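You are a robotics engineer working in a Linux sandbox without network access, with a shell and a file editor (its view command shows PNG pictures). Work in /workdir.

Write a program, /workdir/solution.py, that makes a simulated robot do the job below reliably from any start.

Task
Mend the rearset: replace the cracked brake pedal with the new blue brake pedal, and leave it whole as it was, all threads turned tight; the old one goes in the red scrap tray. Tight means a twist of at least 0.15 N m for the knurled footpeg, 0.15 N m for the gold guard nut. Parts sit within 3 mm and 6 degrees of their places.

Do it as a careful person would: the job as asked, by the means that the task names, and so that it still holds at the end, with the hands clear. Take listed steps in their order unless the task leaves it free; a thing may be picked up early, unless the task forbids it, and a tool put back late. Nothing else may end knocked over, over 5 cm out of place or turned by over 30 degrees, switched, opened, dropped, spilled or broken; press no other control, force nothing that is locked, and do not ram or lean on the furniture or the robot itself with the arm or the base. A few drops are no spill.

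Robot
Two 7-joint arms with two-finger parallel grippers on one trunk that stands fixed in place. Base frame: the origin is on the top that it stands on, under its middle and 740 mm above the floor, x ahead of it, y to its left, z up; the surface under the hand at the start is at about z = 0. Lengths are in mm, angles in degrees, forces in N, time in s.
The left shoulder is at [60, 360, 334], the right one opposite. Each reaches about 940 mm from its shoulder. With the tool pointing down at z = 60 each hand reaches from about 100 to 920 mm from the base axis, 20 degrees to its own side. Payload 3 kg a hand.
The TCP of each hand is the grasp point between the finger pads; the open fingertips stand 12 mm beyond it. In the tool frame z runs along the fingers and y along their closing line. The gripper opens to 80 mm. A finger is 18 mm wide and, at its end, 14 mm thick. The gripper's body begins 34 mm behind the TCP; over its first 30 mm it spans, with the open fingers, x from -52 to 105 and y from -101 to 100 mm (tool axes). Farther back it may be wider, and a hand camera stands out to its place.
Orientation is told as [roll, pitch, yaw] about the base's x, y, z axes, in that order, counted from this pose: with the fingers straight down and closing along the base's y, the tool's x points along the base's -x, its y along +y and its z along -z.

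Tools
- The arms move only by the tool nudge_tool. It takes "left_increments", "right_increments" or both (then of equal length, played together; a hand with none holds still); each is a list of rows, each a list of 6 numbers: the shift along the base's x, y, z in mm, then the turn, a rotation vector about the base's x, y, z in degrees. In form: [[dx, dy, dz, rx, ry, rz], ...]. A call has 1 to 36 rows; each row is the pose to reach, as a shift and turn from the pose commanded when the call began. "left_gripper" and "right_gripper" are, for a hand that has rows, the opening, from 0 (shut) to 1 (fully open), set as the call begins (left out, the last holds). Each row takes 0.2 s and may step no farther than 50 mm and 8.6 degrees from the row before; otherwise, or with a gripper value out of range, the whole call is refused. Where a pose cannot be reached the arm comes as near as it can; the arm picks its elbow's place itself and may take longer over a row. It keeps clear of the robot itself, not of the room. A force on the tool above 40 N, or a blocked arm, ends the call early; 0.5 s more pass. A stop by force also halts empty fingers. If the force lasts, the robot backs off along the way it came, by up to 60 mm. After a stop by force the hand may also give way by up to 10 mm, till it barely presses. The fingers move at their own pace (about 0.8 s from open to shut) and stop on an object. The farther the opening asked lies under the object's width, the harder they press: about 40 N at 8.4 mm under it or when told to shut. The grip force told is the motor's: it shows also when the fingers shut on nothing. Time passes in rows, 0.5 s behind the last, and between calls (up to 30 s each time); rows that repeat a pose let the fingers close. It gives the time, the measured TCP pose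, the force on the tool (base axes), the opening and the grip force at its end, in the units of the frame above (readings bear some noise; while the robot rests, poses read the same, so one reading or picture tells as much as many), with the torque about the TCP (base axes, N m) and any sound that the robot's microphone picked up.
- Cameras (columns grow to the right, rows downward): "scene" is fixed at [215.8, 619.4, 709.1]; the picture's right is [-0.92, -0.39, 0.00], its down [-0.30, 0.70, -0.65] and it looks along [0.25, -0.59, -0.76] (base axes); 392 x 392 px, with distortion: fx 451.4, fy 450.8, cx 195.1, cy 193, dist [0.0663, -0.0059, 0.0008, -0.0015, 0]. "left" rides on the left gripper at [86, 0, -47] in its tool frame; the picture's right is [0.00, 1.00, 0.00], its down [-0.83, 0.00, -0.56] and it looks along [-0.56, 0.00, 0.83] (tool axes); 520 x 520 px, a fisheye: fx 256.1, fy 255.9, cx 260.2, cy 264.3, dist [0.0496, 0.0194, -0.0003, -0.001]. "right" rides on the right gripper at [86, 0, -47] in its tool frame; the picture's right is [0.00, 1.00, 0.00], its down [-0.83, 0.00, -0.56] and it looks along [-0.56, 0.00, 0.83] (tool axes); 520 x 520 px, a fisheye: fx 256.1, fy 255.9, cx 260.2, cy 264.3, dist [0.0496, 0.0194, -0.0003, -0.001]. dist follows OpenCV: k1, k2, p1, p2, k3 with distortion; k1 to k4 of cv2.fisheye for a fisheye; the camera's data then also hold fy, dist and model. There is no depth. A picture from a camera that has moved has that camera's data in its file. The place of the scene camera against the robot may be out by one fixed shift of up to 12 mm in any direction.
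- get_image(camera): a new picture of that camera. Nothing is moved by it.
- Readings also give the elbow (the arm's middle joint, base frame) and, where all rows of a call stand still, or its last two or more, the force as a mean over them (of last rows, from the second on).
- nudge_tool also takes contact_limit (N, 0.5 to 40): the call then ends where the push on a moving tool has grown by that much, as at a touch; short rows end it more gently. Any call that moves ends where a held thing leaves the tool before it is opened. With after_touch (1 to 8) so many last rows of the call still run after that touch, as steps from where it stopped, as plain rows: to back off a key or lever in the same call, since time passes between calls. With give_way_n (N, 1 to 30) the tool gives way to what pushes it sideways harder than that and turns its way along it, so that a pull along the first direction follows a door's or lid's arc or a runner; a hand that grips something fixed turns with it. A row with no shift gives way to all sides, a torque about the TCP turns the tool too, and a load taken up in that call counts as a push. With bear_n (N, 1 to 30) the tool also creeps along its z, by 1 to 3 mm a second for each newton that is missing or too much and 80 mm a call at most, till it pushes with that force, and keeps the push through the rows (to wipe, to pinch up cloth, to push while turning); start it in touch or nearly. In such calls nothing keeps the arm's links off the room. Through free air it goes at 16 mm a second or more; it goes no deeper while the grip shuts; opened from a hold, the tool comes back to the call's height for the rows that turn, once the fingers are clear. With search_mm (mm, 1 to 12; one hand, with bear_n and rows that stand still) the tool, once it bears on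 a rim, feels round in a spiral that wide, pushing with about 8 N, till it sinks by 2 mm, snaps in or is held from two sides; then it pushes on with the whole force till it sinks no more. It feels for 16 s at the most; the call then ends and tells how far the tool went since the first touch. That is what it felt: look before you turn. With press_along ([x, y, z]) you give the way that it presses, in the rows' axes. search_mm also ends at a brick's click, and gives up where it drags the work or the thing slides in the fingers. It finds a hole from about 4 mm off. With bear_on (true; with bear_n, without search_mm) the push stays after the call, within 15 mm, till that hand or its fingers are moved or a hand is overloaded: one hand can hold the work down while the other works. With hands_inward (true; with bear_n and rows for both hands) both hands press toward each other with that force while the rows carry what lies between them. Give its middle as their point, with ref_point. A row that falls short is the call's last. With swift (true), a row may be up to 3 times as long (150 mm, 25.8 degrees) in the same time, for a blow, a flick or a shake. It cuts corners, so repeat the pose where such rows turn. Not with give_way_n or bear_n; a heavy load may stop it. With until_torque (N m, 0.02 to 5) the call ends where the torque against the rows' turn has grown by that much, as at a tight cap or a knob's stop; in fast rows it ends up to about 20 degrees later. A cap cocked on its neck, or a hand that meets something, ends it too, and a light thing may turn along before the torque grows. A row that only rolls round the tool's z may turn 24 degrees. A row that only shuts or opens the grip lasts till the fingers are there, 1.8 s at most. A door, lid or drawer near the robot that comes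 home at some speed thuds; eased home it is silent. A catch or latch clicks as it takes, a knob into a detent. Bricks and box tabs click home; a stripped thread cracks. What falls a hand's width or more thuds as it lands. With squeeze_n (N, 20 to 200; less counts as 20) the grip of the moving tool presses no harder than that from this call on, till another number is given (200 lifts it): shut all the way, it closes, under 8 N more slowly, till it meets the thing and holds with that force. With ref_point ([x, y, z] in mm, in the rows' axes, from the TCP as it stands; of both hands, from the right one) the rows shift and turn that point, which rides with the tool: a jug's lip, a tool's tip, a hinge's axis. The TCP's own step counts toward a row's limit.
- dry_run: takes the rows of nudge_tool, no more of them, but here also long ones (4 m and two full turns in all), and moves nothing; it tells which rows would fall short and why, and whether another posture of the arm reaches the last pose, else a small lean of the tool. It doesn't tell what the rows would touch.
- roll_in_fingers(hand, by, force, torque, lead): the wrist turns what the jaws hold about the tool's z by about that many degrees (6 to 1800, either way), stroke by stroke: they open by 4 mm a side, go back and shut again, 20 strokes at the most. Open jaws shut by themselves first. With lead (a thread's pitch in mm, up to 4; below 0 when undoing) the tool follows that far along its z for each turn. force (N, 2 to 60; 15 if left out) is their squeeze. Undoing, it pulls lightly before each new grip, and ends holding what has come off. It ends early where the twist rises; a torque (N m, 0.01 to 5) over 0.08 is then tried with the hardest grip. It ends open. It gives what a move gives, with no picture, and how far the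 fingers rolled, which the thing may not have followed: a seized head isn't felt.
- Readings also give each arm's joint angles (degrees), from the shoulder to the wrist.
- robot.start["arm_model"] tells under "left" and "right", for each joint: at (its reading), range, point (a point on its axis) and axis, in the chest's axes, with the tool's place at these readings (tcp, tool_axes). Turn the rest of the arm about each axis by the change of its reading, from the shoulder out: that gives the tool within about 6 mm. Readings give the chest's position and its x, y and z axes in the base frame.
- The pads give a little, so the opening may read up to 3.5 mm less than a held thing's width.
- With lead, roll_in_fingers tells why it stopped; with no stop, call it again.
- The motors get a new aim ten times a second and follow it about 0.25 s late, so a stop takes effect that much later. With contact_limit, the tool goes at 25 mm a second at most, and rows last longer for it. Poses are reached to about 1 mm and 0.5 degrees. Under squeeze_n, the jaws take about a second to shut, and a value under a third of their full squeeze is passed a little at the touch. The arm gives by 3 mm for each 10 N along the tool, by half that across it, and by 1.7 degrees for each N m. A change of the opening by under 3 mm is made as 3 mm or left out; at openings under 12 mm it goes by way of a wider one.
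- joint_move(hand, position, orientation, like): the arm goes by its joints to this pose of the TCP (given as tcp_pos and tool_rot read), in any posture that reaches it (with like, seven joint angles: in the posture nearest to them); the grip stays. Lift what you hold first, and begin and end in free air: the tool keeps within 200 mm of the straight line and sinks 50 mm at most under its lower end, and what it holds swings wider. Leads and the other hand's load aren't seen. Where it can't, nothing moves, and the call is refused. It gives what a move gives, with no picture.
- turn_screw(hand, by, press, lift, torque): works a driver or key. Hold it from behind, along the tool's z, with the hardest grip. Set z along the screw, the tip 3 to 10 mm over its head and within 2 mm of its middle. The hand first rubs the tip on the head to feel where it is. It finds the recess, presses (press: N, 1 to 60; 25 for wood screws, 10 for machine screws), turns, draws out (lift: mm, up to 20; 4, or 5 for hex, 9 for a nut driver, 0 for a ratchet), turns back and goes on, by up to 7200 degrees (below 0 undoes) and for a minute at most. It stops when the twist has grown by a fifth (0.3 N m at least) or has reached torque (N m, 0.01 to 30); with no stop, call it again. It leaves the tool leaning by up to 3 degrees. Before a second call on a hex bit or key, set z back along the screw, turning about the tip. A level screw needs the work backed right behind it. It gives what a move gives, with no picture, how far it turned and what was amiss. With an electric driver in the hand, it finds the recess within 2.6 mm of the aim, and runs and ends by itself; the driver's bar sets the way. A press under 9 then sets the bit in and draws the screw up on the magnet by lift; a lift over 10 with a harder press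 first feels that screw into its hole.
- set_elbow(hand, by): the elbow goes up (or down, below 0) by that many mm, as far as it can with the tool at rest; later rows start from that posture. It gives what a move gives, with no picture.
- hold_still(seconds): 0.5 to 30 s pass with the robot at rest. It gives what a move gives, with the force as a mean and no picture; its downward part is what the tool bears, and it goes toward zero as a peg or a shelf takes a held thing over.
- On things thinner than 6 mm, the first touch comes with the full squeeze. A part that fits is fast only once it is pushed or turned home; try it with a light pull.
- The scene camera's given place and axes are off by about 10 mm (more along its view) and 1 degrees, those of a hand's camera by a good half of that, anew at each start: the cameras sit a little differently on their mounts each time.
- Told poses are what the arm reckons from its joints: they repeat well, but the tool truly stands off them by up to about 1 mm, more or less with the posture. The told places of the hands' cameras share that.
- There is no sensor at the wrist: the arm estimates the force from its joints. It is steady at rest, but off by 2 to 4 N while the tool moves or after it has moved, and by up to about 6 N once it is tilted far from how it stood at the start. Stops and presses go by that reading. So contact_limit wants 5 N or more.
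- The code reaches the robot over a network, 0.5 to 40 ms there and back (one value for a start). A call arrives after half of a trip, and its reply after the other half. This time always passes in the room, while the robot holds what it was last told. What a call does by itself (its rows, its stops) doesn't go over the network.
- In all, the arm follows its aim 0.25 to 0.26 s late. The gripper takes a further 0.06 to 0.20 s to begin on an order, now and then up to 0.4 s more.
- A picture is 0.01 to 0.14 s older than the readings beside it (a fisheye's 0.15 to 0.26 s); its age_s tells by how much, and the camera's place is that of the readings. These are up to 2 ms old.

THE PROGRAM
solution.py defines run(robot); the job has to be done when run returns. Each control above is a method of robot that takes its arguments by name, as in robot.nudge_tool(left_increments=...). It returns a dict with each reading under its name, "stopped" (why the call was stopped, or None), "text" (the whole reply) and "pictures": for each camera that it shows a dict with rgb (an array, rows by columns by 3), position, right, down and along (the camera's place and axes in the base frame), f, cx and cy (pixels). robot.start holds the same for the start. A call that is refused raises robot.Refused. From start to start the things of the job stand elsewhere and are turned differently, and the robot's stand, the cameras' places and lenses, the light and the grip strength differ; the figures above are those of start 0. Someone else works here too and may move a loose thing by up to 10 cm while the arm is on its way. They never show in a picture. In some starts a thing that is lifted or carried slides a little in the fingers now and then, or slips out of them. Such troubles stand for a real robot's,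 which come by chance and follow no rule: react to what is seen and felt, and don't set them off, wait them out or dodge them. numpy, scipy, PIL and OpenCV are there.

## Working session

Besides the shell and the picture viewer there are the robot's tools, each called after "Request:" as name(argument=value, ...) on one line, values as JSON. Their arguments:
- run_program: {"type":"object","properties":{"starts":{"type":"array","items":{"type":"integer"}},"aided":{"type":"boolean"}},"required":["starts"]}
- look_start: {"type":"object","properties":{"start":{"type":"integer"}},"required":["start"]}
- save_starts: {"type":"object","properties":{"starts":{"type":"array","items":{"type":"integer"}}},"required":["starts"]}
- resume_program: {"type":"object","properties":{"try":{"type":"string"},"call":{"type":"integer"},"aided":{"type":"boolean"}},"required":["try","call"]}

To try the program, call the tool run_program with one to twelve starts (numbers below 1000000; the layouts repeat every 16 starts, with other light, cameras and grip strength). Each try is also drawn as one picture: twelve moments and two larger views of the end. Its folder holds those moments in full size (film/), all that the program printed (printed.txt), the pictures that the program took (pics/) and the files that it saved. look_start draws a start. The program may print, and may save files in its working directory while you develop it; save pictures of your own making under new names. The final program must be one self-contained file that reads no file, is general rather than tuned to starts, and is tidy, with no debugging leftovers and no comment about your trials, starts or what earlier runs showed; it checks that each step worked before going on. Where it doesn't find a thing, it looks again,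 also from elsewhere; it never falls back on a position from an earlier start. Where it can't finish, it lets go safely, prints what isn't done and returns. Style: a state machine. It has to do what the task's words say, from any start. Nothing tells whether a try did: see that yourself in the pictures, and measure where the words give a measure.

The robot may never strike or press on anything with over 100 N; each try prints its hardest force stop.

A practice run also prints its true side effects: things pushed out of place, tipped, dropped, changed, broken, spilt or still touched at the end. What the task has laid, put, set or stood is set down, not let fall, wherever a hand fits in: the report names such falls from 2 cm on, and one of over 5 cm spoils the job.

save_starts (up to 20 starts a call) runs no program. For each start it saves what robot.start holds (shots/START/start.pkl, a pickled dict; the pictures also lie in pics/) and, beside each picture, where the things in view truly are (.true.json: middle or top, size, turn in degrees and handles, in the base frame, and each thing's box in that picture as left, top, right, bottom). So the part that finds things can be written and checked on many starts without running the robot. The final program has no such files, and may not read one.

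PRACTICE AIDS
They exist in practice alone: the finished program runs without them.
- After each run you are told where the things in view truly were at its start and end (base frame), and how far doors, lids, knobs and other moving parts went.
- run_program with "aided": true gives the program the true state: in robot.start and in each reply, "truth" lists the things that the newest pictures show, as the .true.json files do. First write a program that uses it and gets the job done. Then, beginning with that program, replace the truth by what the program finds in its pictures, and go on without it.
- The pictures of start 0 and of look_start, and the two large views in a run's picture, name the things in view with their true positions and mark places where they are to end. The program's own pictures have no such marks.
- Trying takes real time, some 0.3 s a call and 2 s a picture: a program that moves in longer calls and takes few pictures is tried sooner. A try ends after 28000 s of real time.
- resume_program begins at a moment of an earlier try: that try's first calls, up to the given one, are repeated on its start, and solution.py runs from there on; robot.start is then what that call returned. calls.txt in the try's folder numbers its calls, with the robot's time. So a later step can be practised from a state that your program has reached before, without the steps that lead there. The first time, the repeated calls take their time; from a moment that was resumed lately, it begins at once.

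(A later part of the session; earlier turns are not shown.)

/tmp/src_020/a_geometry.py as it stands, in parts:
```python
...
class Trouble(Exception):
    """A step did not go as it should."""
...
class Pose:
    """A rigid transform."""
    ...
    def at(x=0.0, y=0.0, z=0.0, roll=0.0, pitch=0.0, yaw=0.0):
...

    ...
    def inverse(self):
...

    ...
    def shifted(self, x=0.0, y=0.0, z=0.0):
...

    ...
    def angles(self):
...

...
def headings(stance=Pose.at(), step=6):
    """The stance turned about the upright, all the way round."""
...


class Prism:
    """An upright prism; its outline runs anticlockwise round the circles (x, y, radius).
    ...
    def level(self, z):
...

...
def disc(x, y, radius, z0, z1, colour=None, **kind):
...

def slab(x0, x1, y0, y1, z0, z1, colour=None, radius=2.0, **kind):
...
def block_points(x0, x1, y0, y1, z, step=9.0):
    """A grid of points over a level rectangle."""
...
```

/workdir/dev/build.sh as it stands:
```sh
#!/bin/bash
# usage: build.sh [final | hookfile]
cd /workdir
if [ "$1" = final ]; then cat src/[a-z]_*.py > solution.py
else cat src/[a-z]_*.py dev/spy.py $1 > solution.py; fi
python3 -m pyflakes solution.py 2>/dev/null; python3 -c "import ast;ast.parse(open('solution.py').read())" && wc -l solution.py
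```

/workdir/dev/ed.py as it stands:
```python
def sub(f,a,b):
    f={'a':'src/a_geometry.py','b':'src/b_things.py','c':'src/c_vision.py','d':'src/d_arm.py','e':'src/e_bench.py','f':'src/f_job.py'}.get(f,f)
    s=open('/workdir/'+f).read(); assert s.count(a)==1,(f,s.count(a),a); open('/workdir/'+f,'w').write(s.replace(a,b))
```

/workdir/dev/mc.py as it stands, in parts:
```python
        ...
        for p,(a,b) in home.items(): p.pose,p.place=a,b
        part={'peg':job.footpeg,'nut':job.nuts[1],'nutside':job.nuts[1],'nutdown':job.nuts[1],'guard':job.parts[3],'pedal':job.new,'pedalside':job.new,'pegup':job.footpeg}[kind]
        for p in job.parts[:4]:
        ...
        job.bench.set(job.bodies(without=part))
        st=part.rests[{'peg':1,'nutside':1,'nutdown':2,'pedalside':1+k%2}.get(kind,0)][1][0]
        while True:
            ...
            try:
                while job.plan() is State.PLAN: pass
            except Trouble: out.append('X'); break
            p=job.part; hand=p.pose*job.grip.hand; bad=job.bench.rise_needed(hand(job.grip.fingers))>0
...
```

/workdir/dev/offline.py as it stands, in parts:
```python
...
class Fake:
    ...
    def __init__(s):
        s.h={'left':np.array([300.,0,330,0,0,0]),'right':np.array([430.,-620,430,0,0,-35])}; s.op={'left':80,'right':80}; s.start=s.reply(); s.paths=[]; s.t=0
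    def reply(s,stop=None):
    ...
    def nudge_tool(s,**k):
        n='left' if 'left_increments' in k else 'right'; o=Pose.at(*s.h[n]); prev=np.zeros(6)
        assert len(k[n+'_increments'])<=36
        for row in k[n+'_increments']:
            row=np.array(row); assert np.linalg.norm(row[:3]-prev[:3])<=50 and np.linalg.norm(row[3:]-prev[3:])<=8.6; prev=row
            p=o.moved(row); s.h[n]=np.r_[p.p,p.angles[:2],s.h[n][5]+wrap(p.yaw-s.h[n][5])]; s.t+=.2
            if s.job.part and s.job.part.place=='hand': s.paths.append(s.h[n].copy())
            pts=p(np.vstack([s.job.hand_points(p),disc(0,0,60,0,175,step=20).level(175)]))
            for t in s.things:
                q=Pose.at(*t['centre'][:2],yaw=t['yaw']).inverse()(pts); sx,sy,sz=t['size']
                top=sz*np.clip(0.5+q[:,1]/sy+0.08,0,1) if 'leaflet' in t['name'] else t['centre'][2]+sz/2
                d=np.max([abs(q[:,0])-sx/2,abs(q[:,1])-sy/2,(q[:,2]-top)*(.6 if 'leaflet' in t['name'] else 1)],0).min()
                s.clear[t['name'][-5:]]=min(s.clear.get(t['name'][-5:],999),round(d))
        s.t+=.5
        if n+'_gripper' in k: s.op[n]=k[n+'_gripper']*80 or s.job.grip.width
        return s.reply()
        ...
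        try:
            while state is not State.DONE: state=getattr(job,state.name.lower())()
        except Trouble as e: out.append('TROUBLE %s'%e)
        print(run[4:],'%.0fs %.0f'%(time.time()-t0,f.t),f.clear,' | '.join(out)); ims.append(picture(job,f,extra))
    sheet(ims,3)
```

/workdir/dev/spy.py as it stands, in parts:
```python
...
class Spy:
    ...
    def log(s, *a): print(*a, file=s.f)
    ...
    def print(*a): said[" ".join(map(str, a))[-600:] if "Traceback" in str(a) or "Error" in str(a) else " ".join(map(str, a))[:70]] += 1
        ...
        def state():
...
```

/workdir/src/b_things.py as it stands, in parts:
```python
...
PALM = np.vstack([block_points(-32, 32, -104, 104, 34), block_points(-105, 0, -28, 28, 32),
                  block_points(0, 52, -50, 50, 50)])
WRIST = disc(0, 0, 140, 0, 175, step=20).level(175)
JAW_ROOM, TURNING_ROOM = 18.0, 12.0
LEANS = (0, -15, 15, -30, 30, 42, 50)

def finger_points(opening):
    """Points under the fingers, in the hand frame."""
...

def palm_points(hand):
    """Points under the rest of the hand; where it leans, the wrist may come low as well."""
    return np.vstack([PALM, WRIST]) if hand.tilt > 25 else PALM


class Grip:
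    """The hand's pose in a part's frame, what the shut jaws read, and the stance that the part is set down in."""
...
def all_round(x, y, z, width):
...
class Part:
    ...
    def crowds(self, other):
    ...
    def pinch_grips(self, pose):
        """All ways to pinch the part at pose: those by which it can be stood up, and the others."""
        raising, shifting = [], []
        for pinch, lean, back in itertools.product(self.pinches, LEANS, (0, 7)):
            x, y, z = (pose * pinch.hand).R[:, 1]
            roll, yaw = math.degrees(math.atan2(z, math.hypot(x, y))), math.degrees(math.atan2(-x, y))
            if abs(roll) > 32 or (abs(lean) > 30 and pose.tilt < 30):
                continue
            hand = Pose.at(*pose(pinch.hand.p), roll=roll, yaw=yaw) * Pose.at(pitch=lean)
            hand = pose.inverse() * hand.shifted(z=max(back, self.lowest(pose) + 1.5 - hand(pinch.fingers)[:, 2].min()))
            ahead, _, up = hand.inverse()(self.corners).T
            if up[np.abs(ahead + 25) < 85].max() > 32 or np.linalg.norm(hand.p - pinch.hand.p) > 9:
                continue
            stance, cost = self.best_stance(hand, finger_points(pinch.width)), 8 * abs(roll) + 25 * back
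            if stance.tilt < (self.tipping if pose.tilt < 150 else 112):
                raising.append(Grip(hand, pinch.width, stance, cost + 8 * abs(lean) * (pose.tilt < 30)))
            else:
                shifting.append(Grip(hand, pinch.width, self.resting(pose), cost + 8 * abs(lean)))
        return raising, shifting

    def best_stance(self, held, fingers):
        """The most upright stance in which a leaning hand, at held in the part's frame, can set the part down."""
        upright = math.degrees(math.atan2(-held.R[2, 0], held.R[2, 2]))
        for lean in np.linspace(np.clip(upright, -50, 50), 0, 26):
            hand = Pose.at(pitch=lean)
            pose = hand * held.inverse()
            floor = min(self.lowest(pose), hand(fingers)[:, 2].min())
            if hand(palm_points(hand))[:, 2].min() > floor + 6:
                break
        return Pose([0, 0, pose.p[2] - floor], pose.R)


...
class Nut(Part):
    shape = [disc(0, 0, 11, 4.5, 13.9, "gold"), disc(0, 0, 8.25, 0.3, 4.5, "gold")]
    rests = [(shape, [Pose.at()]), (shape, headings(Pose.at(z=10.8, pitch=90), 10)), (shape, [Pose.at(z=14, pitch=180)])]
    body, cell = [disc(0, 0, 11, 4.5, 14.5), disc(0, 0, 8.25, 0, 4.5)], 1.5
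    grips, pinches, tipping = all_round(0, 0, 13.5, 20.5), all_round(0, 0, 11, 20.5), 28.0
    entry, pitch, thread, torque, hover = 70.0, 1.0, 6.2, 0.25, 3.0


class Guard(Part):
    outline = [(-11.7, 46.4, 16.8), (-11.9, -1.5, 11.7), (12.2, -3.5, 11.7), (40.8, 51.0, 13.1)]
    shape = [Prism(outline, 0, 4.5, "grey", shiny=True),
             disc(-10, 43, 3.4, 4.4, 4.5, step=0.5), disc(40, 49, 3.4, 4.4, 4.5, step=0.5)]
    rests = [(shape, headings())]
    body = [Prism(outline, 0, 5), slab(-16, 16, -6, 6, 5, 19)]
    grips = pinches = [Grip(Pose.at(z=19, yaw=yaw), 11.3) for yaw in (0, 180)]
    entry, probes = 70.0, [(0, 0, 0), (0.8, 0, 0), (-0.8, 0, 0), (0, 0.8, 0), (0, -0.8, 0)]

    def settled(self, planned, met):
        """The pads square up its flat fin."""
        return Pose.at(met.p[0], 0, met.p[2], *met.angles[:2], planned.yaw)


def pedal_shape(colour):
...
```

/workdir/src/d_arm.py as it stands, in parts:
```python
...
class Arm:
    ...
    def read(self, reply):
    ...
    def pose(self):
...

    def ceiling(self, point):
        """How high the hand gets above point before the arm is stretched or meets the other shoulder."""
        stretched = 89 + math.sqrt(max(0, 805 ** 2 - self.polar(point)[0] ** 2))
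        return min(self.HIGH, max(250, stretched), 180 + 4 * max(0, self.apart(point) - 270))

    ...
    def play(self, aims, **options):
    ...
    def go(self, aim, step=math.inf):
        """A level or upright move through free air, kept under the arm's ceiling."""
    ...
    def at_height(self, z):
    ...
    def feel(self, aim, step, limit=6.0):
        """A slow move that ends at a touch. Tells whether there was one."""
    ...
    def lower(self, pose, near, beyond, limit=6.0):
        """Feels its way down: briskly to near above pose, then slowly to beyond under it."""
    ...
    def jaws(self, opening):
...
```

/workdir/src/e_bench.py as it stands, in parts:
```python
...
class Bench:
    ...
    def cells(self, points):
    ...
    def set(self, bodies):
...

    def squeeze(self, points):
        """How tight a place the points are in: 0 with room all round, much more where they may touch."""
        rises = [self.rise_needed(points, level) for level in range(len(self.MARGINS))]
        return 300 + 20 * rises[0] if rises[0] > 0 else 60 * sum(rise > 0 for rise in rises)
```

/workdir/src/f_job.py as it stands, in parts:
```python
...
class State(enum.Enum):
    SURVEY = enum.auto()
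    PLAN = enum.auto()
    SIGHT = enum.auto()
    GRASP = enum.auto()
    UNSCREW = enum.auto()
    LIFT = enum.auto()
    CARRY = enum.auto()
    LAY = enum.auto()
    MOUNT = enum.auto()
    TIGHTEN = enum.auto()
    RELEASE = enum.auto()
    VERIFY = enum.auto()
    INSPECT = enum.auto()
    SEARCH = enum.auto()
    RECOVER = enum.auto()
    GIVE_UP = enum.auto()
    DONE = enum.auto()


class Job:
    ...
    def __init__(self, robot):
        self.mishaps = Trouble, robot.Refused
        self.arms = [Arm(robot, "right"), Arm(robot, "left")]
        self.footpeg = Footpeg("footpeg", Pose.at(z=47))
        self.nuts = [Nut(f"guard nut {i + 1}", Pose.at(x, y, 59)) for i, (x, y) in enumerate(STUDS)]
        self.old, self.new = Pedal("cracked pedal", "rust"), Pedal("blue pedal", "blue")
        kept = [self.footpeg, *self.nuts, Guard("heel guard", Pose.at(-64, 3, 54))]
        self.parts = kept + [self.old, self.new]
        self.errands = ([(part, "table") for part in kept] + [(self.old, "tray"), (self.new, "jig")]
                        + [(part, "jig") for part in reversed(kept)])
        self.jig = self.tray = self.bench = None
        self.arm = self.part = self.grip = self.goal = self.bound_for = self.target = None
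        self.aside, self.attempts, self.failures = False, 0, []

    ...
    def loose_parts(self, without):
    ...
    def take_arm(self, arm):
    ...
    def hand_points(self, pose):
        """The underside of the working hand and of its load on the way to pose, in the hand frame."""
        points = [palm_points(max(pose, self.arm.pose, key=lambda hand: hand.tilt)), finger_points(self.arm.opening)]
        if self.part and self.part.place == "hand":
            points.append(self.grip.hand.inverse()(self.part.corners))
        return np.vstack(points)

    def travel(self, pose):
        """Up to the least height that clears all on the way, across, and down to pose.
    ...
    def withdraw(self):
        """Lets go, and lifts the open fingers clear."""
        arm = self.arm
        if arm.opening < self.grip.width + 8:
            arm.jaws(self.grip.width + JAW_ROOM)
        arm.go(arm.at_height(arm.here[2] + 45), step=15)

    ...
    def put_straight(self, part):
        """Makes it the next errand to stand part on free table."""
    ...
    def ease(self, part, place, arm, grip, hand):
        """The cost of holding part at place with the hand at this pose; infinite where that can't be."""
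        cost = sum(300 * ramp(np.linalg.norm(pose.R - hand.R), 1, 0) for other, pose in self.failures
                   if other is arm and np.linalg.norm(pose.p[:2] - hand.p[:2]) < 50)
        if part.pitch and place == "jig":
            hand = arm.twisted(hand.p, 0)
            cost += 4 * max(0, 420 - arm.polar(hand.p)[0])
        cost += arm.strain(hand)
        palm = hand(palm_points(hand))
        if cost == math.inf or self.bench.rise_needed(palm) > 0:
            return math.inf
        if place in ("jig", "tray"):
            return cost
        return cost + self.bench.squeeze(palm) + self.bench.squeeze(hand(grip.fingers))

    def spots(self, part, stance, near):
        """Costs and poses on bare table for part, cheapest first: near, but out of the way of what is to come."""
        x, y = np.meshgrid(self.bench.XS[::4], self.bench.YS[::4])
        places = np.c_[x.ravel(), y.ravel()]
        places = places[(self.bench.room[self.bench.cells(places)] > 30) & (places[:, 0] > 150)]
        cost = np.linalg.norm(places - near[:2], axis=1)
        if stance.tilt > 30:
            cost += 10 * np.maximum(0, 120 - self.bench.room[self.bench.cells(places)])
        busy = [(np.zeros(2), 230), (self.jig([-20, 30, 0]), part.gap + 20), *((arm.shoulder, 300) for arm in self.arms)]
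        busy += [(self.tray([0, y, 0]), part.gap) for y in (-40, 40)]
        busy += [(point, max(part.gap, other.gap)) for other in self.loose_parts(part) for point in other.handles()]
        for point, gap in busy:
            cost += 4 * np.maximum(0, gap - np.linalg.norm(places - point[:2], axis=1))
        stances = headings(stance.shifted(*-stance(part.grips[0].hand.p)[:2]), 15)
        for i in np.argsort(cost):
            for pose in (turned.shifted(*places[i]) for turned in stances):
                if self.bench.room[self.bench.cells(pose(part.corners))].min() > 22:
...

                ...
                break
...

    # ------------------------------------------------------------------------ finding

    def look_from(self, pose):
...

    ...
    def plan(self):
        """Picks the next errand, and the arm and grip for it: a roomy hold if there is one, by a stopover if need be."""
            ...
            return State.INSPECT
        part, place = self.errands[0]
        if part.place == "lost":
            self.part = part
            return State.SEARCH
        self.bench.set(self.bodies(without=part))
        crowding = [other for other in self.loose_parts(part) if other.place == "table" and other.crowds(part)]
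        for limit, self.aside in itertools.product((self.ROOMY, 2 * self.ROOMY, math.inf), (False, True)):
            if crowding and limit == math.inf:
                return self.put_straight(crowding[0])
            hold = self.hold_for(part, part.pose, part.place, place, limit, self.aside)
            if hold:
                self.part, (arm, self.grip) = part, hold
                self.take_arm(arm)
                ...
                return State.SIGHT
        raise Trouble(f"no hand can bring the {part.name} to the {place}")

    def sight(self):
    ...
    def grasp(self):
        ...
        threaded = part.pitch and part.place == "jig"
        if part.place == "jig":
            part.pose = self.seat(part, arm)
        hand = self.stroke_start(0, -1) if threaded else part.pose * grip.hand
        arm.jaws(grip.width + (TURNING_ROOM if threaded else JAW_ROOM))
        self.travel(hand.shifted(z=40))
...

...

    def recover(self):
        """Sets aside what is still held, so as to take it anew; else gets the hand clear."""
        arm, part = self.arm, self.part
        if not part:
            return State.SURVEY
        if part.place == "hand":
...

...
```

View /tmp/mc_peg.png

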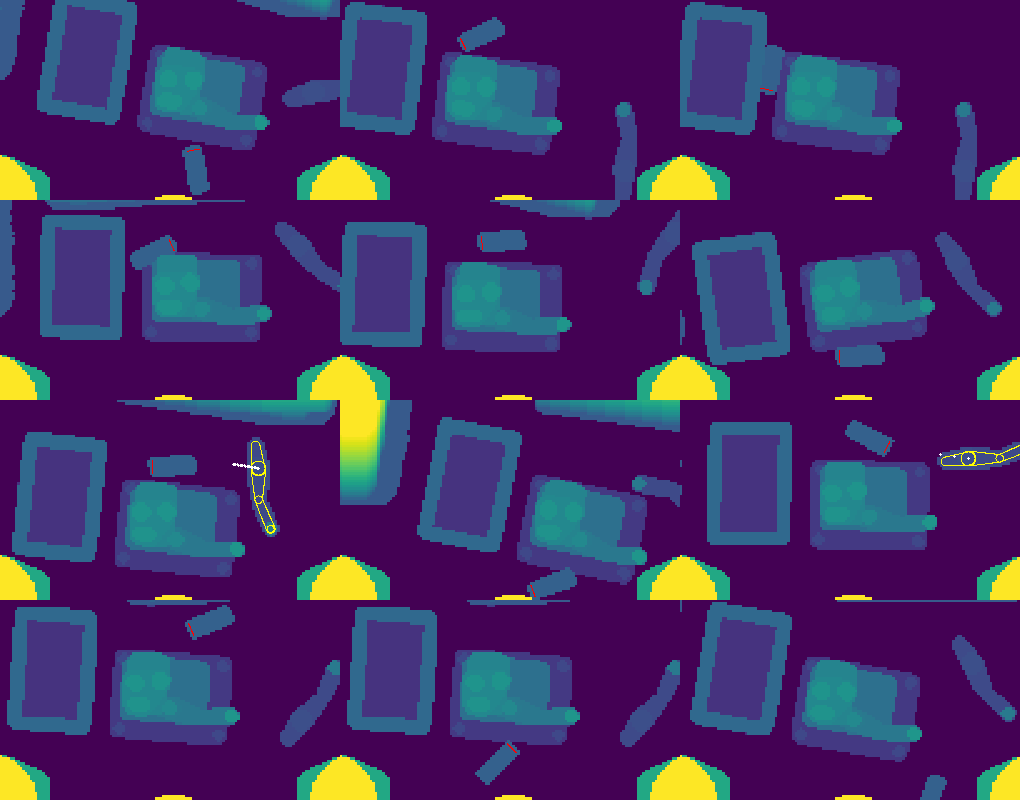

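```bash
cd /workdir && python3 - <<'E'
exec(open('dev/ed.py').read())
sub('b','''WRIST = disc(0, 0, 140, 0, 175, step=20).level(175)
''','''WRIST = np.vstack([disc(0, 0, 65, 0, 0, step=15).level(150), disc(88, 0, 80, 0, 0, step=15).level(170)])
''')
sub('b','''def palm_points(hand):
    """Points under the rest of the hand; where it leans, the wrist may come low as well."""
    return np.vstack([PALM, WRIST]) if hand.tilt > 25 else PALM


''','')
sub('b','if hand(palm_points(hand))[:, 2].min() > floor + 6:','if hand(PALM)[:, 2].min() > floor + 6:')
sub('d','''    def ceiling(self, point):''','''    def palm_points(self, pose):
        """Points under the hand. Where it leans, the wrist, which juts out towards the shoulder, comes low as well."""
        if pose.tilt < 20:
            return PALM
        x, y, _ = pose.inverse()([*self.shoulder, 0])
        return np.vstack([PALM, Pose.at(yaw=math.degrees(math.atan2(y, x)))(WRIST)])

    def ceiling(self, point):''')
sub('f','points = [palm_points(max(pose, self.arm.pose, key=lambda hand: hand.tilt)), finger_points(self.arm.opening)]','arm = self.arm\n        points = [arm.palm_points(max(pose, arm.pose, key=lambda hand: hand.tilt)), finger_points(arm.opening)]')
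sub('f','palm = hand(palm_points(hand))','palm = hand(arm.palm_points(hand))')
sub('b','''            if abs(roll) > 32 or (abs(lean) > 30 and pose.tilt < 30):''','''            if abs(roll) > 32:''')
E
(timeout 300 python3 dev/mc.py peg 4 &  timeout 300 python3 dev/mc.py nut 4; wait)
```

```text
peg {'X': 24, 's r': 17, 'r': 5, 's! r': 5, 'o o o o o': 4, 'o X': 3, 'o s! r': 2, 'o s r': 2, 'o r': 1, 'C:there is no clear wa': 1} cpu mean 0.5 max 4.6
nut {'r': 16, 's r': 12, 'X': 11, 'o r': 6, 'o o o o o': 4, 'o s! r': 4, 's! r': 4, 'o r!': 2, 'r!': 2, 'o s r': 1, 'r! r': 1, 'C:there is no clear wa': 1} cpu mean 0.4 max 1.7
```

View /tmp/mc_nut.png

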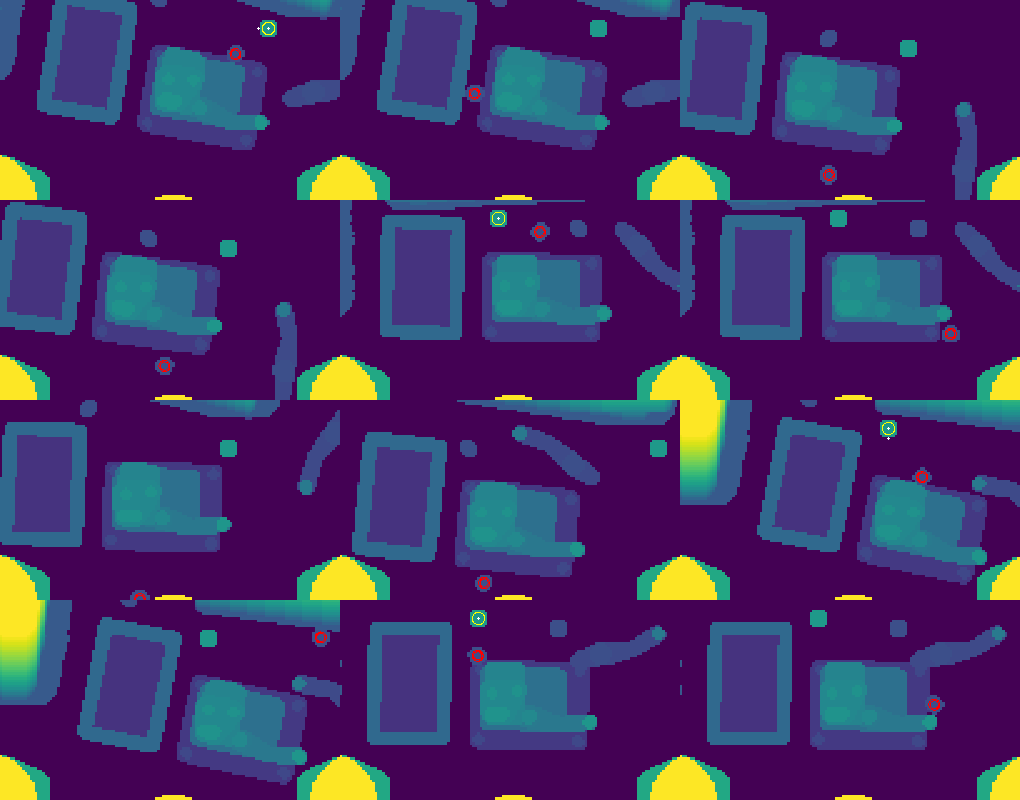

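```bash
cd /workdir && python3 - <<'E'
exec(open('dev/ed.py').read())
sub('f','''    RECOVER = enum.auto()''','''    SHOVE = enum.auto()
    RECOVER = enum.auto()''')
sub('f','''        raise Trouble(f"no hand can bring the {part.name} to the {place}")
''','''        if part.place == "jig":
            raise Trouble(f"no hand can bring the {part.name} to the {place}")
        return State.SHOVE
''')
sub('f','''        part, place = self.errands[0]
        if part.place == "lost":
            self.part = part
            return State.SEARCH
''','''        part, place = self.errands[0]
        self.part = part
        if part.place == "lost":
            return State.SEARCH
''')
sub('f','self.part, (arm, self.grip) = part, hold','arm, self.grip = hold')
sub('f','''    # ------------------------------------------------------------------------ finding
''','''    def pushes(self, part):
        """Cost, arm, and first and last pose of each straight push that brings part nearer to open table."""
        corners = part.pose(part.corners)
        middle, tip = corners.mean(0), Grip(Pose.at(), -JAW_ROOM)
        for heading, length in itertools.product(headings(step=20), (30, 60, 90)):
            way = heading([1, 0, 0])
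            start = middle + way * (((corners - middle) @ way).min() - 20) + [0, 0, 15]
            gain = self.bench.crowding(middle) - self.bench.crowding(middle + length * way)
            swept = np.vstack([corners + step * way for step in range(15, length + 1, 15)])
            if gain <= 0 or (self.bench.heights[self.bench.cells(swept)] > swept[:, 2] + 4).any():
                continue
            for arm, lean in itertools.product(self.arms, LEANS[::2]):
                for hand in headings(Pose.at(pitch=lean), 20):
                    ends = hand.shifted(*start), hand.shifted(*start + (length + 8) * way)
                    cost = max(self.ease(part, "table", arm, tip, pose) for pose in ends)
                    if cost < math.inf:
                        yield cost + 2 * abs(lean) - 30 * gain, arm, *ends

    # ------------------------------------------------------------------------ finding
''')
sub('f','''    def recover(self):''','''    def shove(self):
        """Pushes a part that no grip can get at with the side of the shut fingers."""
        push = min(self.pushes(self.part), key=first, default=None)
        if not push:
            raise Trouble(f"no hand can get at the {self.part.name}")
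        _, arm, start, end = push
        self.take_arm(arm)
        arm.jaws(0)
        self.travel(start.shifted(z=40))
        arm.lower(start, 8, 0)
        arm.feel(np.r_[end.p[:2], arm.here[2:]], 4, limit=10)
        arm.go(arm.at_height(arm.here[2] + 45), step=15)
        return State.SEARCH

    def recover(self):''')
sub('e','''    def squeeze(self, points):''','''    def crowding(self, point):
        """The mean height of what stands within a hand's span of point."""
        return np.minimum(self.heights[self.cells(block_points(-100, 100, -100, 100, 0) + point)], 100).mean()

    def squeeze(self, points):''')
sub('dev/mc.py','''                while job.plan() is State.PLAN: pass
''','''                while (nx:=job.plan()) is State.PLAN: pass
                if nx is State.SHOVE:
                    push=min(job.pushes(job.part),key=first,default=None)
                    if not push: raise Trouble()
                    d=push[3].p-push[2].p; job.part.pose=job.part.pose.shifted(*d*(1-8/np.linalg.norm(d))); out.append('P'); continue
''')
sub('f','''            cost += 4 * np.maximum(0, gap - np.linalg.norm(places - point[:2], axis=1))''','''            short = np.maximum(0, gap - np.linalg.norm(places - point[:2], axis=1))
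            cost += short * (3 + short / 15)''')
E
(timeout 500 python3 dev/mc.py peg 4 &  timeout 500 python3 dev/mc.py nut 4; wait)
```

```text
nut {'r': 16, 's r': 12, 'X': 10, 'o r': 7, 'o s! r': 6, 's! r': 4, 'o r!': 3, 'r!': 2, 'P s! r': 1, 'o s r': 1, 'r! r': 1, 'C:there is no clear wa': 1} cpu mean 0.5 max 1.5
peg {'s r': 17, 'P s r': 6, 'r': 5, 's! r': 5, 'X': 5, 'o o o o o': 3, 'o s! r': 2, 'P s s r': 2, 'o s r': 2, 'P P s r': 2, 'P P P s r': 2, 'P X': 1, 'P P s! r': 1, 'P o o o o': 1, 'P P P P s': 1, 'o P s r': 1, 'o r': 1, 'o X': 1, 'o P P P X': 1, 'C:there is no clear wa': 1, 'P s! r': 1, 'P r!': 1, 'o P P s r': 1, 'P r': 1} cpu mean 1.0 max 4.6
```

```bash
cd /workdir && python3 - <<'E'
exec(open('dev/ed.py').read())
sub('b','LEANS = (0, -15, 15, -30, 30, 42, 50)','LEANS = (0, 15, -20, 42, 30, 50)')
sub('b','np.clip(upright, -50, 50), 0, 26)','np.clip(upright, -50, 60), 0, 30)')
sub('b','''    rests = [(shape, headings())]
    body = [Prism(outline, 0, 5), slab(-16, 16, -6, 6, 5, 19)]
    grips = pinches = [Grip(Pose.at(z=19, yaw=yaw), 11.3) for yaw in (0, 180)]
''','''    rests = [(shape, headings()), (shape, headings(Pose.at(z=19.8, roll=-166)))]
    body, tipping = [Prism(outline, 0, 5), slab(-16, 16, -6, 6, 5, 19)], 76.0
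    grips = [Grip(Pose.at(z=19, yaw=yaw), 11.3) for yaw in (0, 180)]
    pinches = grips + [Grip(Pose.at(1, 5, 2, yaw=yaw), 58.0, cost=300) for yaw in (78.5, 258.5)]
''')
sub('b','''            stance, cost = self.best_stance(hand, finger_points(pinch.width)), 8 * abs(roll) + 25 * back
            if stance.tilt < (self.tipping if pose.tilt < 150 else 112):
                raising.append(Grip(hand, pinch.width, stance, cost + 8 * abs(lean) * (pose.tilt < 30)))
''','''            stance, cost = self.best_stance(hand, finger_points(pinch.width)), pinch.cost + 8 * abs(roll) + 25 * back
            if self.gains(pose, stance):
                raising.append(Grip(hand, pinch.width, stance, cost + 8 * (abs(lean) if pose.tilt < 30 else 0) + 2 * stance.tilt))
''')
sub('b','''    def best_stance(self, held, fingers):''','''    def gains(self, pose, stance):
        """Whether the part, taken at pose and let go in stance, is the better for it."""
        return stance.tilt < min(self.tipping, pose.tilt + 1)

    def best_stance(self, held, fingers):''')
sub('b','''    entry, pitch, thread, torque, hover = 70.0, 1.0, 6.2, 0.25, 3.0
''','''    entry, pitch, thread, torque, hover = 70.0, 1.0, 6.2, 0.25, 3.0

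    def gains(self, pose, stance):
        """One that is upside down is first laid on its side."""
        return super().gains(pose, stance) or (pose.tilt > 150 and stance.tilt < 112)
''')
sub('f','''        crowding = [other for other in self.loose_parts(part) if other.place == "table" and other.crowds(part)]
''','''        crowding = [other for other in self.loose_parts(part) if other.crowds(part) and other not in self.shifted]
''')
sub('f','''                return self.put_straight(crowding[0])''','''                self.shifted.add(crowding[0])
                return self.put_straight(crowding[0])''')
sub('f','self.aside, self.attempts, self.failures = False, 0, []','self.aside, self.attempts, self.failures, self.shifted = False, 0, [], set()')
sub('f','''        if not part:
            return State.SURVEY''','''        if not self.grip:
            return State.SURVEY''')
E
cat > dev/h_drop.py <<'E'
LIMIT = 2200
def SETUP(job, spy):
    import random
    rnd = random.Random(int(spy.start["pictures"]["scene"]["rgb"].sum()))
    peg, n1, n2, g, old, new = job.parts
    job.errands = [(peg, "table"), (peg, "jig"), (n1, "table"), (n1, "jig"), (n2, "table"), (g, "table"), (g, "jig"), (old, "tray"), (new, "jig")]
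    plan = set(job.errands) - {(n2, "table")}; job.ATTEMPTS = 10000; last = [0, None]
    for arm in job.arms:
        def freely(aims, arm=arm, plain=arm.play_freely):
            key = job.errands and job.errands[0]
            if spy.state == "carry" and key in plan and not job.aside and np.linalg.norm(aims[-1][:2] - arm.here[:2]) > 40:
                plan.discard(key); k = rnd.randint(1, len(aims))
                plain(aims[:k])
                arm.play(aims[k - 1:k + 1], **{arm.name + "_gripper": (job.grip.width + 20) / 80}); arm.jaws(0)
                spy.log("DROP", job.part.name, arm.here.round(), "jig", job.jig.inverse()(arm.here[:3]).round())
                last[:] = job.attempts, job.part
                raise Trouble("-")
            plain(aims)
        arm.play_freely = freely
    carry, planning = job.carry, job.plan
    def carry2():
        if job.errands[0][1] == "jig" and job.errands[0] not in plan and job.part is not new and not job.aside: job.errands[0] = (job.part, "table")
        return carry()
    def plan2():
        if last[1] and job.attempts > last[0] + 16 and job.part is last[1]:
            spy.log("FAILED", job.part.name); print("FAILED", job.part.name)
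            job.errands = [e for e in job.errands if e[0] is not last[1]]; last[1] = None
        return planning()
    job.carry, job.plan, job.inspect = carry2, plan2, lambda: State.DONE
E
dev/build.sh dev/h_drop.py
sed -i "s/'guard':job.parts\[3\],/'guard':job.parts[3],'guarddown':job.parts[3],/; s/{'peg':1,'nutside':1,/{'peg':1,'guarddown':1,'nutside':1,/" dev/mc.py
(for k in nutside guarddown pedalside guard; do timeout 250 python3 dev/mc.py $k 2; done & for k in nutdown pedal pegup peg; do timeout 250 python3 dev/mc.py $k 2; done; wait)
```

```text
1562 solution.py
nutdown {'X': 5, 'o P o P P': 3, 'P P P P P': 3, 'P P X': 3, 'o P P P P': 3, 'o P P o P': 3, 'P P o P P': 2, 'o P o P X': 2, 'P o P X': 1, 'P P o X': 1, 'P P P o X': 1, 'P X': 1, 'P P P X': 1, 'o P P P o': 1, 'o P P X': 1, 'o P X': 1} cpu mean 0.8 max 1.7
nutside {'X': 7, 's r': 3, 'P s r': 3, 'o P o s r': 2, 'o P s! r': 2, 'r': 2, 'P P s! r': 1, 'o r!': 1, 'o P P s! r': 1, 's s r': 1, 'P P o s! r': 1, 'o P P s r': 1, 'o r': 1, 'o P r': 1, 'P P P s r': 1, 'o P s r': 1, 'o P s! s! r': 1, 'P P X': 1, 'o P P r': 1} cpu mean 1.8 max 6.7
pedal {'s r': 18, 'r': 7, 'X': 4, 'o s r': 2, 's s r': 1} cpu mean 0.8 max 10.2
pegup {'r': 28, 's r': 3, 'X': 1} cpu mean 0.2 max 0.8
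peg {'s r': 8, 'r': 4, 'X': 4, 'o s! r': 3, 'P P s r': 2, 'P P P P X': 2, 's! r': 2, 'P X': 2, 'P s r': 1, 'P s! r': 1, 'o s r': 1, 'o s! s r': 1, 'o P P P s!': 1} cpu mean 1.0 max 4.6
guarddown {'X': 8, 'P X': 3, 'o P X': 2, 'P P s r!': 1, 'o s r': 1, 'o o o s! r': 1, 's! r': 1, 'r': 1, 'o s o r': 1, 'P P C:there is no clear wa': 1, 'o o! o P P': 1, 'o o s C:there is no clear wa': 1, 's! o r': 1, 'o X': 1, 'o o s r': 1, 'o o! X': 1, 'o o P P s!': 1, 'P P X': 1, 's r': 1, 'o P o P X': 1, 'o s! r': 1, 'P P P X': 1} cpu mean 2.0 max 12.7
pedalside {'s r': 10, 'P X': 4, 'P P X': 3, 'X': 2, 'o P P X': 2, 'r': 2, 'o P P P X': 1, 'o X': 1, 'o P o! P X': 1, 'o C:there is no clear wa': 1, 's s C:there is no clear wa': 1, 'o P X': 1, 'o P P s r': 1, 'C:there is no clear wa': 1, 'P P o o! X': 1} cpu mean 2.8 max 11.7
guard {'X': 7, 's r': 6, 'o s r': 3, 'o r': 3, 'o X': 2, 'P s r': 1, 'o o! P P P': 1, 'o P s r': 1, 'P o X': 1, 'o o o P X': 1, 'C:there is no clear wa': 1, 's! r': 1, 'P X': 1, 'r': 1, 's s r': 1, 'o r!': 1} cpu mean 0.5 max 2.9
```

```bash
cd /workdir && python3 - <<'E'
exec(open('dev/ed.py').read())
sub('b','''            ahead, _, up = hand.inverse()(self.corners).T
            if up[np.abs(ahead + 25) < 85].max() > 32 or np.linalg.norm(hand.p - pinch.hand.p) > 9:
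''','''            ahead, _, up = hand.inverse()(self.corners).T
            off_the_pads = np.abs(hand.inverse()(pinch.hand.p)).max() > 8.5
            if off_the_pads or up[np.abs(ahead + 25) < 85].max() > 32:
''')
sub('b','''    grips, pinches, tipping = all_round(0, 0, 13.5, 20.5), all_round(0, 0, 11, 20.5), 28.0
''','''    grips, tipping = all_round(0, 0, 13.5, 20.5), 28.0
    pinches = all_round(0, 0, 8, 20.5) + all_round(0, 0, 12, 20.5)
''')
sub('b','''    pinches = grips + [Grip(Pose.at(1, 5, 2, yaw=yaw), 58.0, cost=300) for yaw in (78.5, 258.5)]
''','''    pinches = (grips + [Grip(Pose.at(z=19, yaw=yaw), 11.3, cost=200) for yaw in (-28, 28, 152, 208)]
               + [Grip(Pose.at(1, 5, 2, yaw=yaw), 58.0, cost=300) for yaw in (78.5, 258.5)])
''')
sub('b','''        """The pads square up its flat fin."""
        return Pose.at(met.p[0], 0, met.p[2], *met.angles[:2], planned.yaw)
''','''        """The pads square up its flat fin."""
        square = 180 * round(planned.yaw / 180)
        return Pose.at(met.p[0], 0, met.p[2], *met.angles[:2], square) if abs(planned.yaw - square) < 45 else met
''')
E
dev/build.sh dev/h_drop.py; (timeout 250 python3 dev/mc.py nutdown 1 & timeout 250 python3 dev/mc.py guard 2; wait); python3 dev/offline.py $(cd runs; ls -d 019_* 017_start4 017_start8 017_start26 017_start15) | awk '{n=gsub(/\|/,"|"); print $1,$2,$3,$4,$5, n, (/TROUBLE/?"TROUBLE":"")}'
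```

```text
1566 solution.py
guard {'s r': 13, 'X': 5, 'o s r': 2, 's! r': 2, 'o X': 2, 'o o! s! r': 1, 'o P s r': 1, 'o o o s r': 1, 'o r': 1, 'P X': 1, 'r': 1, 'C:there is no clear wa': 1, 'o r!': 1} cpu mean 0.4 max 1.6
start15 3s 274 {'aflet': 23, 9 
start26 4s 329 {'aflet': 13, 11 
start4 2s 245 {'r can': 9 
start8 2s 253 {'aflet': 13, 9 
start32 2s 237 {'aflet': 10, 9 
start33 3s 289 {'aflet': 11, 10 
start34 3s 278 {'aflet': 16, 9 
start35 3s 253 {'aflet': 12, 9 
start37 3s 301 {'aflet': 15, 10 
start38 3s 287 {'r can': 9 
start39 2s 275 {'aflet': 6, 9 
start41 24s 272 {'aflet': 7, 10 
start43 2s 309 {'aflet': 14, 9 
start44 3s 303 {'aflet': 18, 10 
start45 2s 237 {'aflet': 10, 9 
start46 3s 281 {'aflet': -1, 9 
```

View /tmp/m.png

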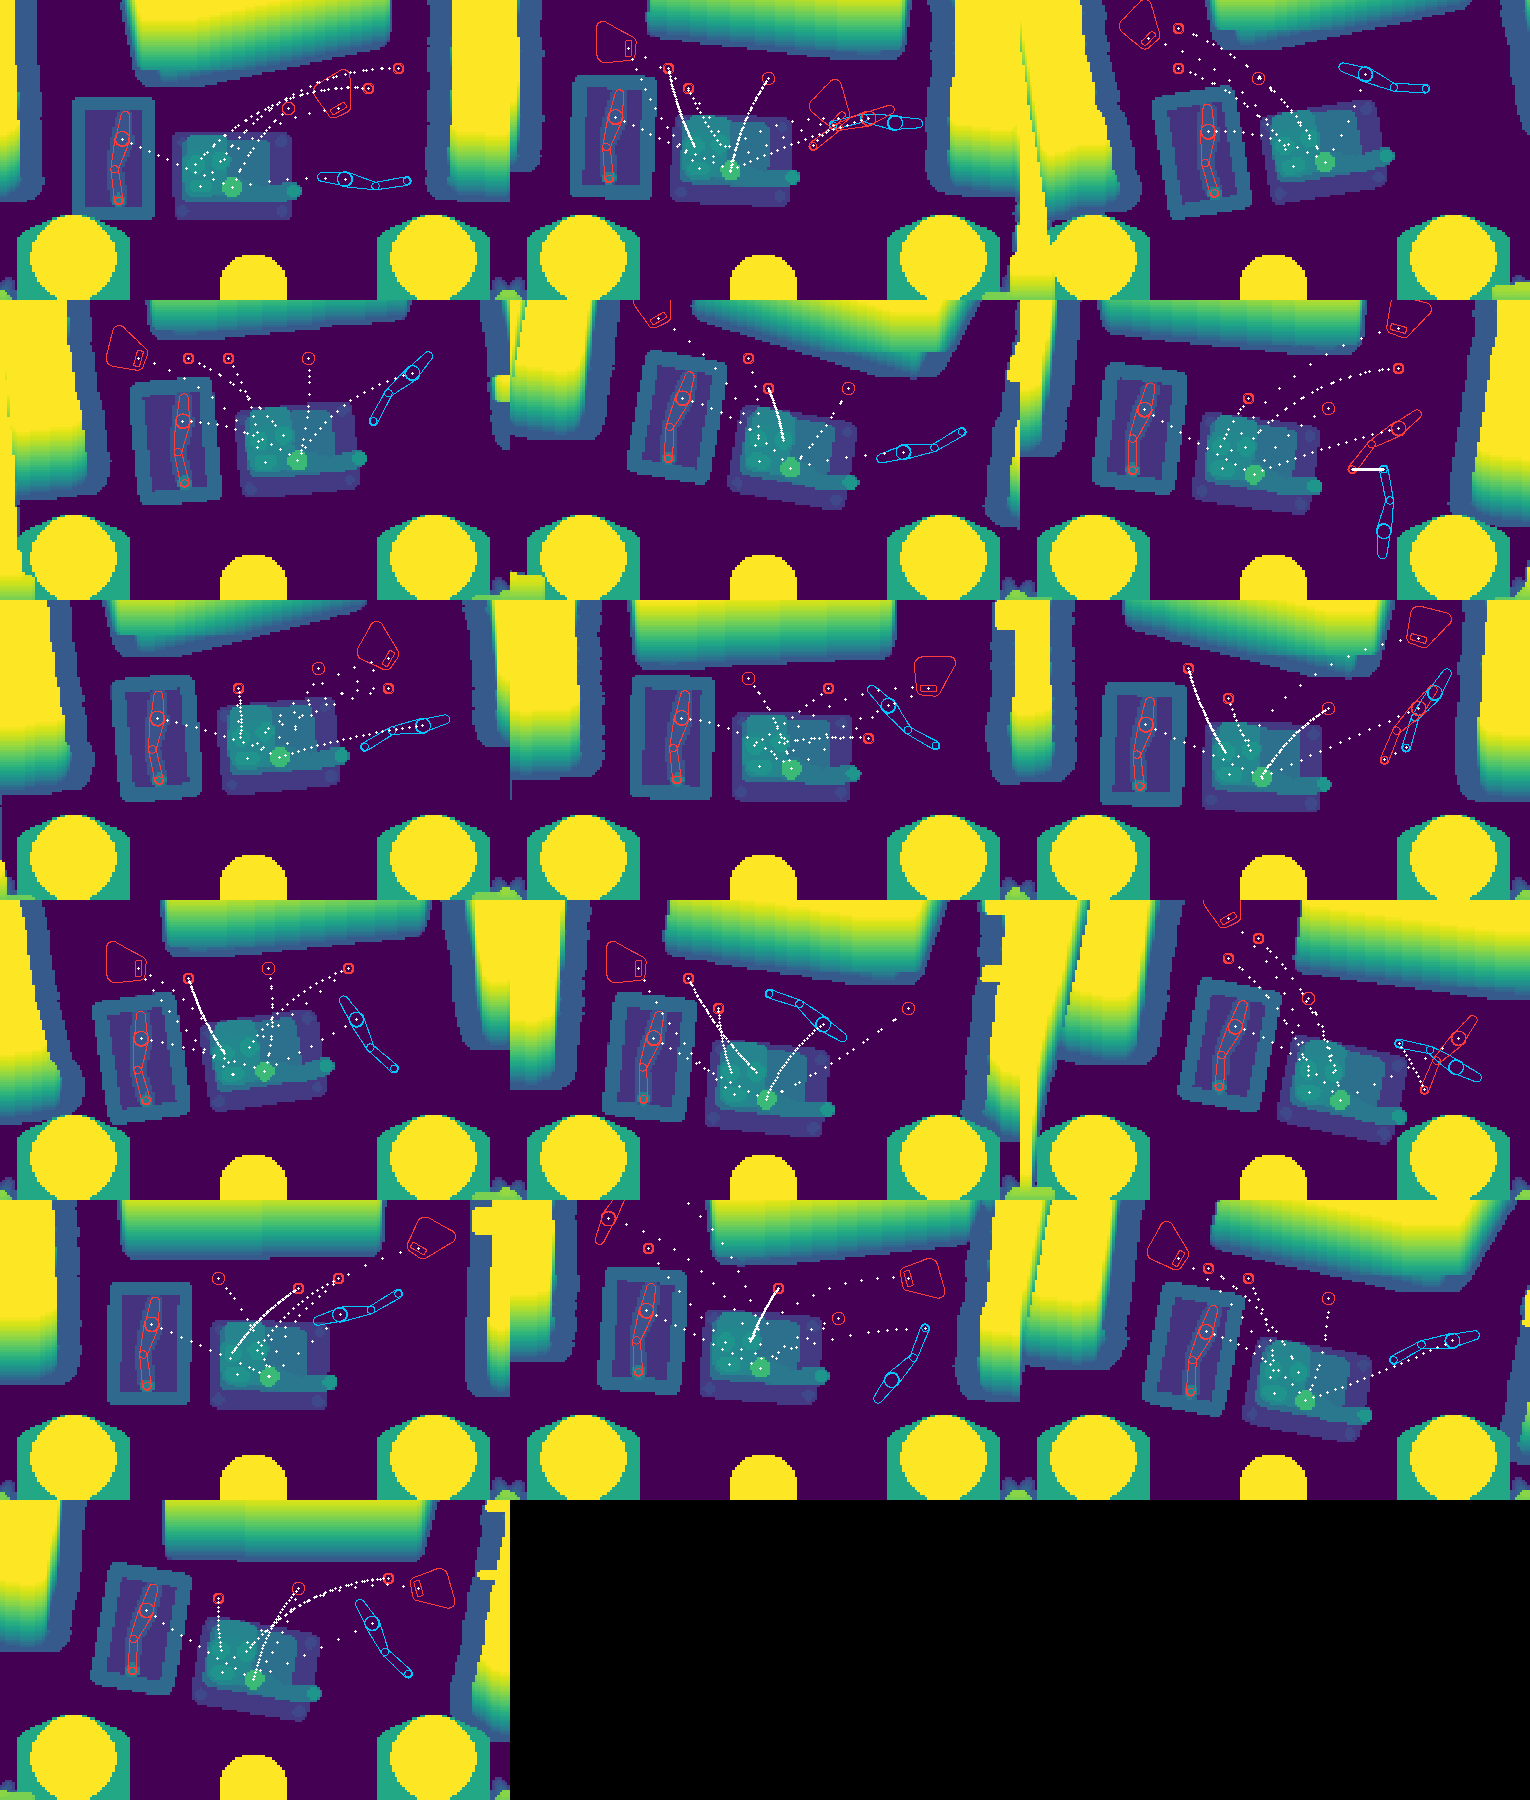

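```bash
cd /workdir && python3 - <<'E'
exec(open('dev/ed.py').read())
sub('f','(self.jig([-20, 30, 0]), part.gap + 20)','(self.jig([-20, 30, 0]), 1.4 * part.gap)')
sub('dev/offline.py','''                s.clear[t['name'][-5:]]=min(''','''                if d<min(s.clear.values(),default=999): s.worst=(s.state,s.job.part.name,s.h[n].round().tolist())
                s.clear[t['name'][-5:]]=min(''')
sub('dev/offline.py','while state is not State.DONE: state=','while state is not State.DONE: f.state=state.name; state=')
sub('dev/offline.py','s.paths=[]; s.t=0',"s.paths=[]; s.t=0; s.state=''")
sub('dev/offline.py',"f.clear,' | '.join(out))","min(f.clear.values()),f.worst,len(out),' | '.join(out) if len(sys.argv)<6 else 'TROUBLE'*('TROUBLE' in out[-1]))")
E
echo "$(cd runs; ls -d 019_* 017_start4 017_start8 017_start26 017_start15)" > dev/all16; python3 dev/offline.py $(cat dev/all16); python3 dev/offline.py 017_start26 019_start41
```

```text
start15 3s 291 17 ('GRASP', 'heel guard', [380.0, -210.0, 19.0, 0.0, 0.0, -45.0]) 10 
start26 3s 307 4 ('LAY', 'heel guard', [400.0, 70.0, 19.0, 0.0, 0.0, 165.0]) 11 
start4 2s 237 9 ('LAY', 'guard nut 1', [400.0, -70.0, 14.0, 0.0, 0.0, -180.0]) 10 
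start8 2s 253 17 ('VERIFY', 'guard nut 1', [483.0, 18.0, 70.0, 0.0, 0.0, -15.0]) 10 
start32 2s 238 10 ('LAY', 'guard nut 2', [400.0, -10.0, 14.0, 0.0, 0.0, -180.0]) 10 
start33 3s 279 7 ('LAY', 'guard nut 2', [400.0, 110.0, 14.0, 0.0, 0.0, 225.0]) 11 
start34 2s 272 19 ('GRASP', 'guard nut 1', [460.0, -30.0, 14.0, 0.0, 0.0, 30.0]) 10 
start35 3s 265 17 ('GRASP', 'blue pedal', [365.0, -250.0, 14.0, 0.0, 0.0, -135.0]) 10 
start37 3s 304 15 ('GRASP', 'heel guard', [512.0, -247.0, 220.0, 0.0, 0.0, 75.0]) 11 
start38 2s 288 3 ('LAY', 'heel guard', [380.0, 50.0, 19.0, 0.0, 0.0, 180.0]) 10 
start39 2s 275 6 ('GRASP', 'blue pedal', [328.0, -119.0, 14.0, 0.0, 0.0, 56.0]) 10 
start41 5s 285 13 ('LAY', 'guard nut 2', [320.0, -150.0, 14.0, 0.0, 0.0, -195.0]) 11 
start43 2s 309 14 ('GRASP', 'guard nut 2', [465.0, -170.0, 70.0, 0.0, 0.0, 0.0]) 10 
start44 3s 305 12 ('GRASP', 'blue pedal', [540.0, 310.0, 14.0, 0.0, 0.0, -23.0]) 11 
start45 2s 241 10 ('GRASP', 'blue pedal', [295.0, -358.0, 14.0, 0.0, 0.0, -256.0]) 10 
start46 3s 285 -1 ('GRASP', 'guard nut 1', [380.0, 70.0, 14.0, 0.0, 0.0, 225.0]) 10 
start26 3s 307 4 ('LAY', 'heel guard', [400.0, 70.0, 19.0, 0.0, 0.0, 165.0]) 11 R:fog>ta r460/680 tw30/-99 z142 | R:gu1>ta r545/502 tw30/-92 z99 | R:gu2>ta r502/447 tw30/-85 z96 | R:hed>ta r521/548 tw-27/68 z101 | R:crl>tr r460/714 tw-33/-122 z96 | R:bll>ta r346/344 tw-94/-79 z68 | L:bll>ji r635/343 tw-139/4 z96 | R:hed>ji r548/521 tw68/-27 z111 | R:gu2>ji r447/502 tw-85/110 z106 | R:gu1>ji r502/545 tw-92/110 z106 | R:fog>ji r680/460 tw-99/110 z142
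start41 5s 285 13 ('LAY', 'guard nut 2', [320.0, -150.0, 14.0, 0.0, 0.0, -195.0]) 11 L:fog>ta r507/534 tw30/23 z142 | L:gu1>ta r465/626 tw30/106 z99 | L:gu2>ta r510/572 tw30/-87 z96 | L:hed>ta r451/648 tw16/72 z256 | L:crl>tr r507/387 tw12/-107 z96 | L:bll>ta r653/613 tw95/-58 z282 | L:bll>ji r496/507 tw20/12 z146 | L:hed>ji r648/451 tw72/16 z256 | L:gu2>ji r572/510 tw-87/110 z106 | L:gu1>ji r626/465 tw106/110 z106 | L:fog>ji r534/507 tw23/110 z142
```

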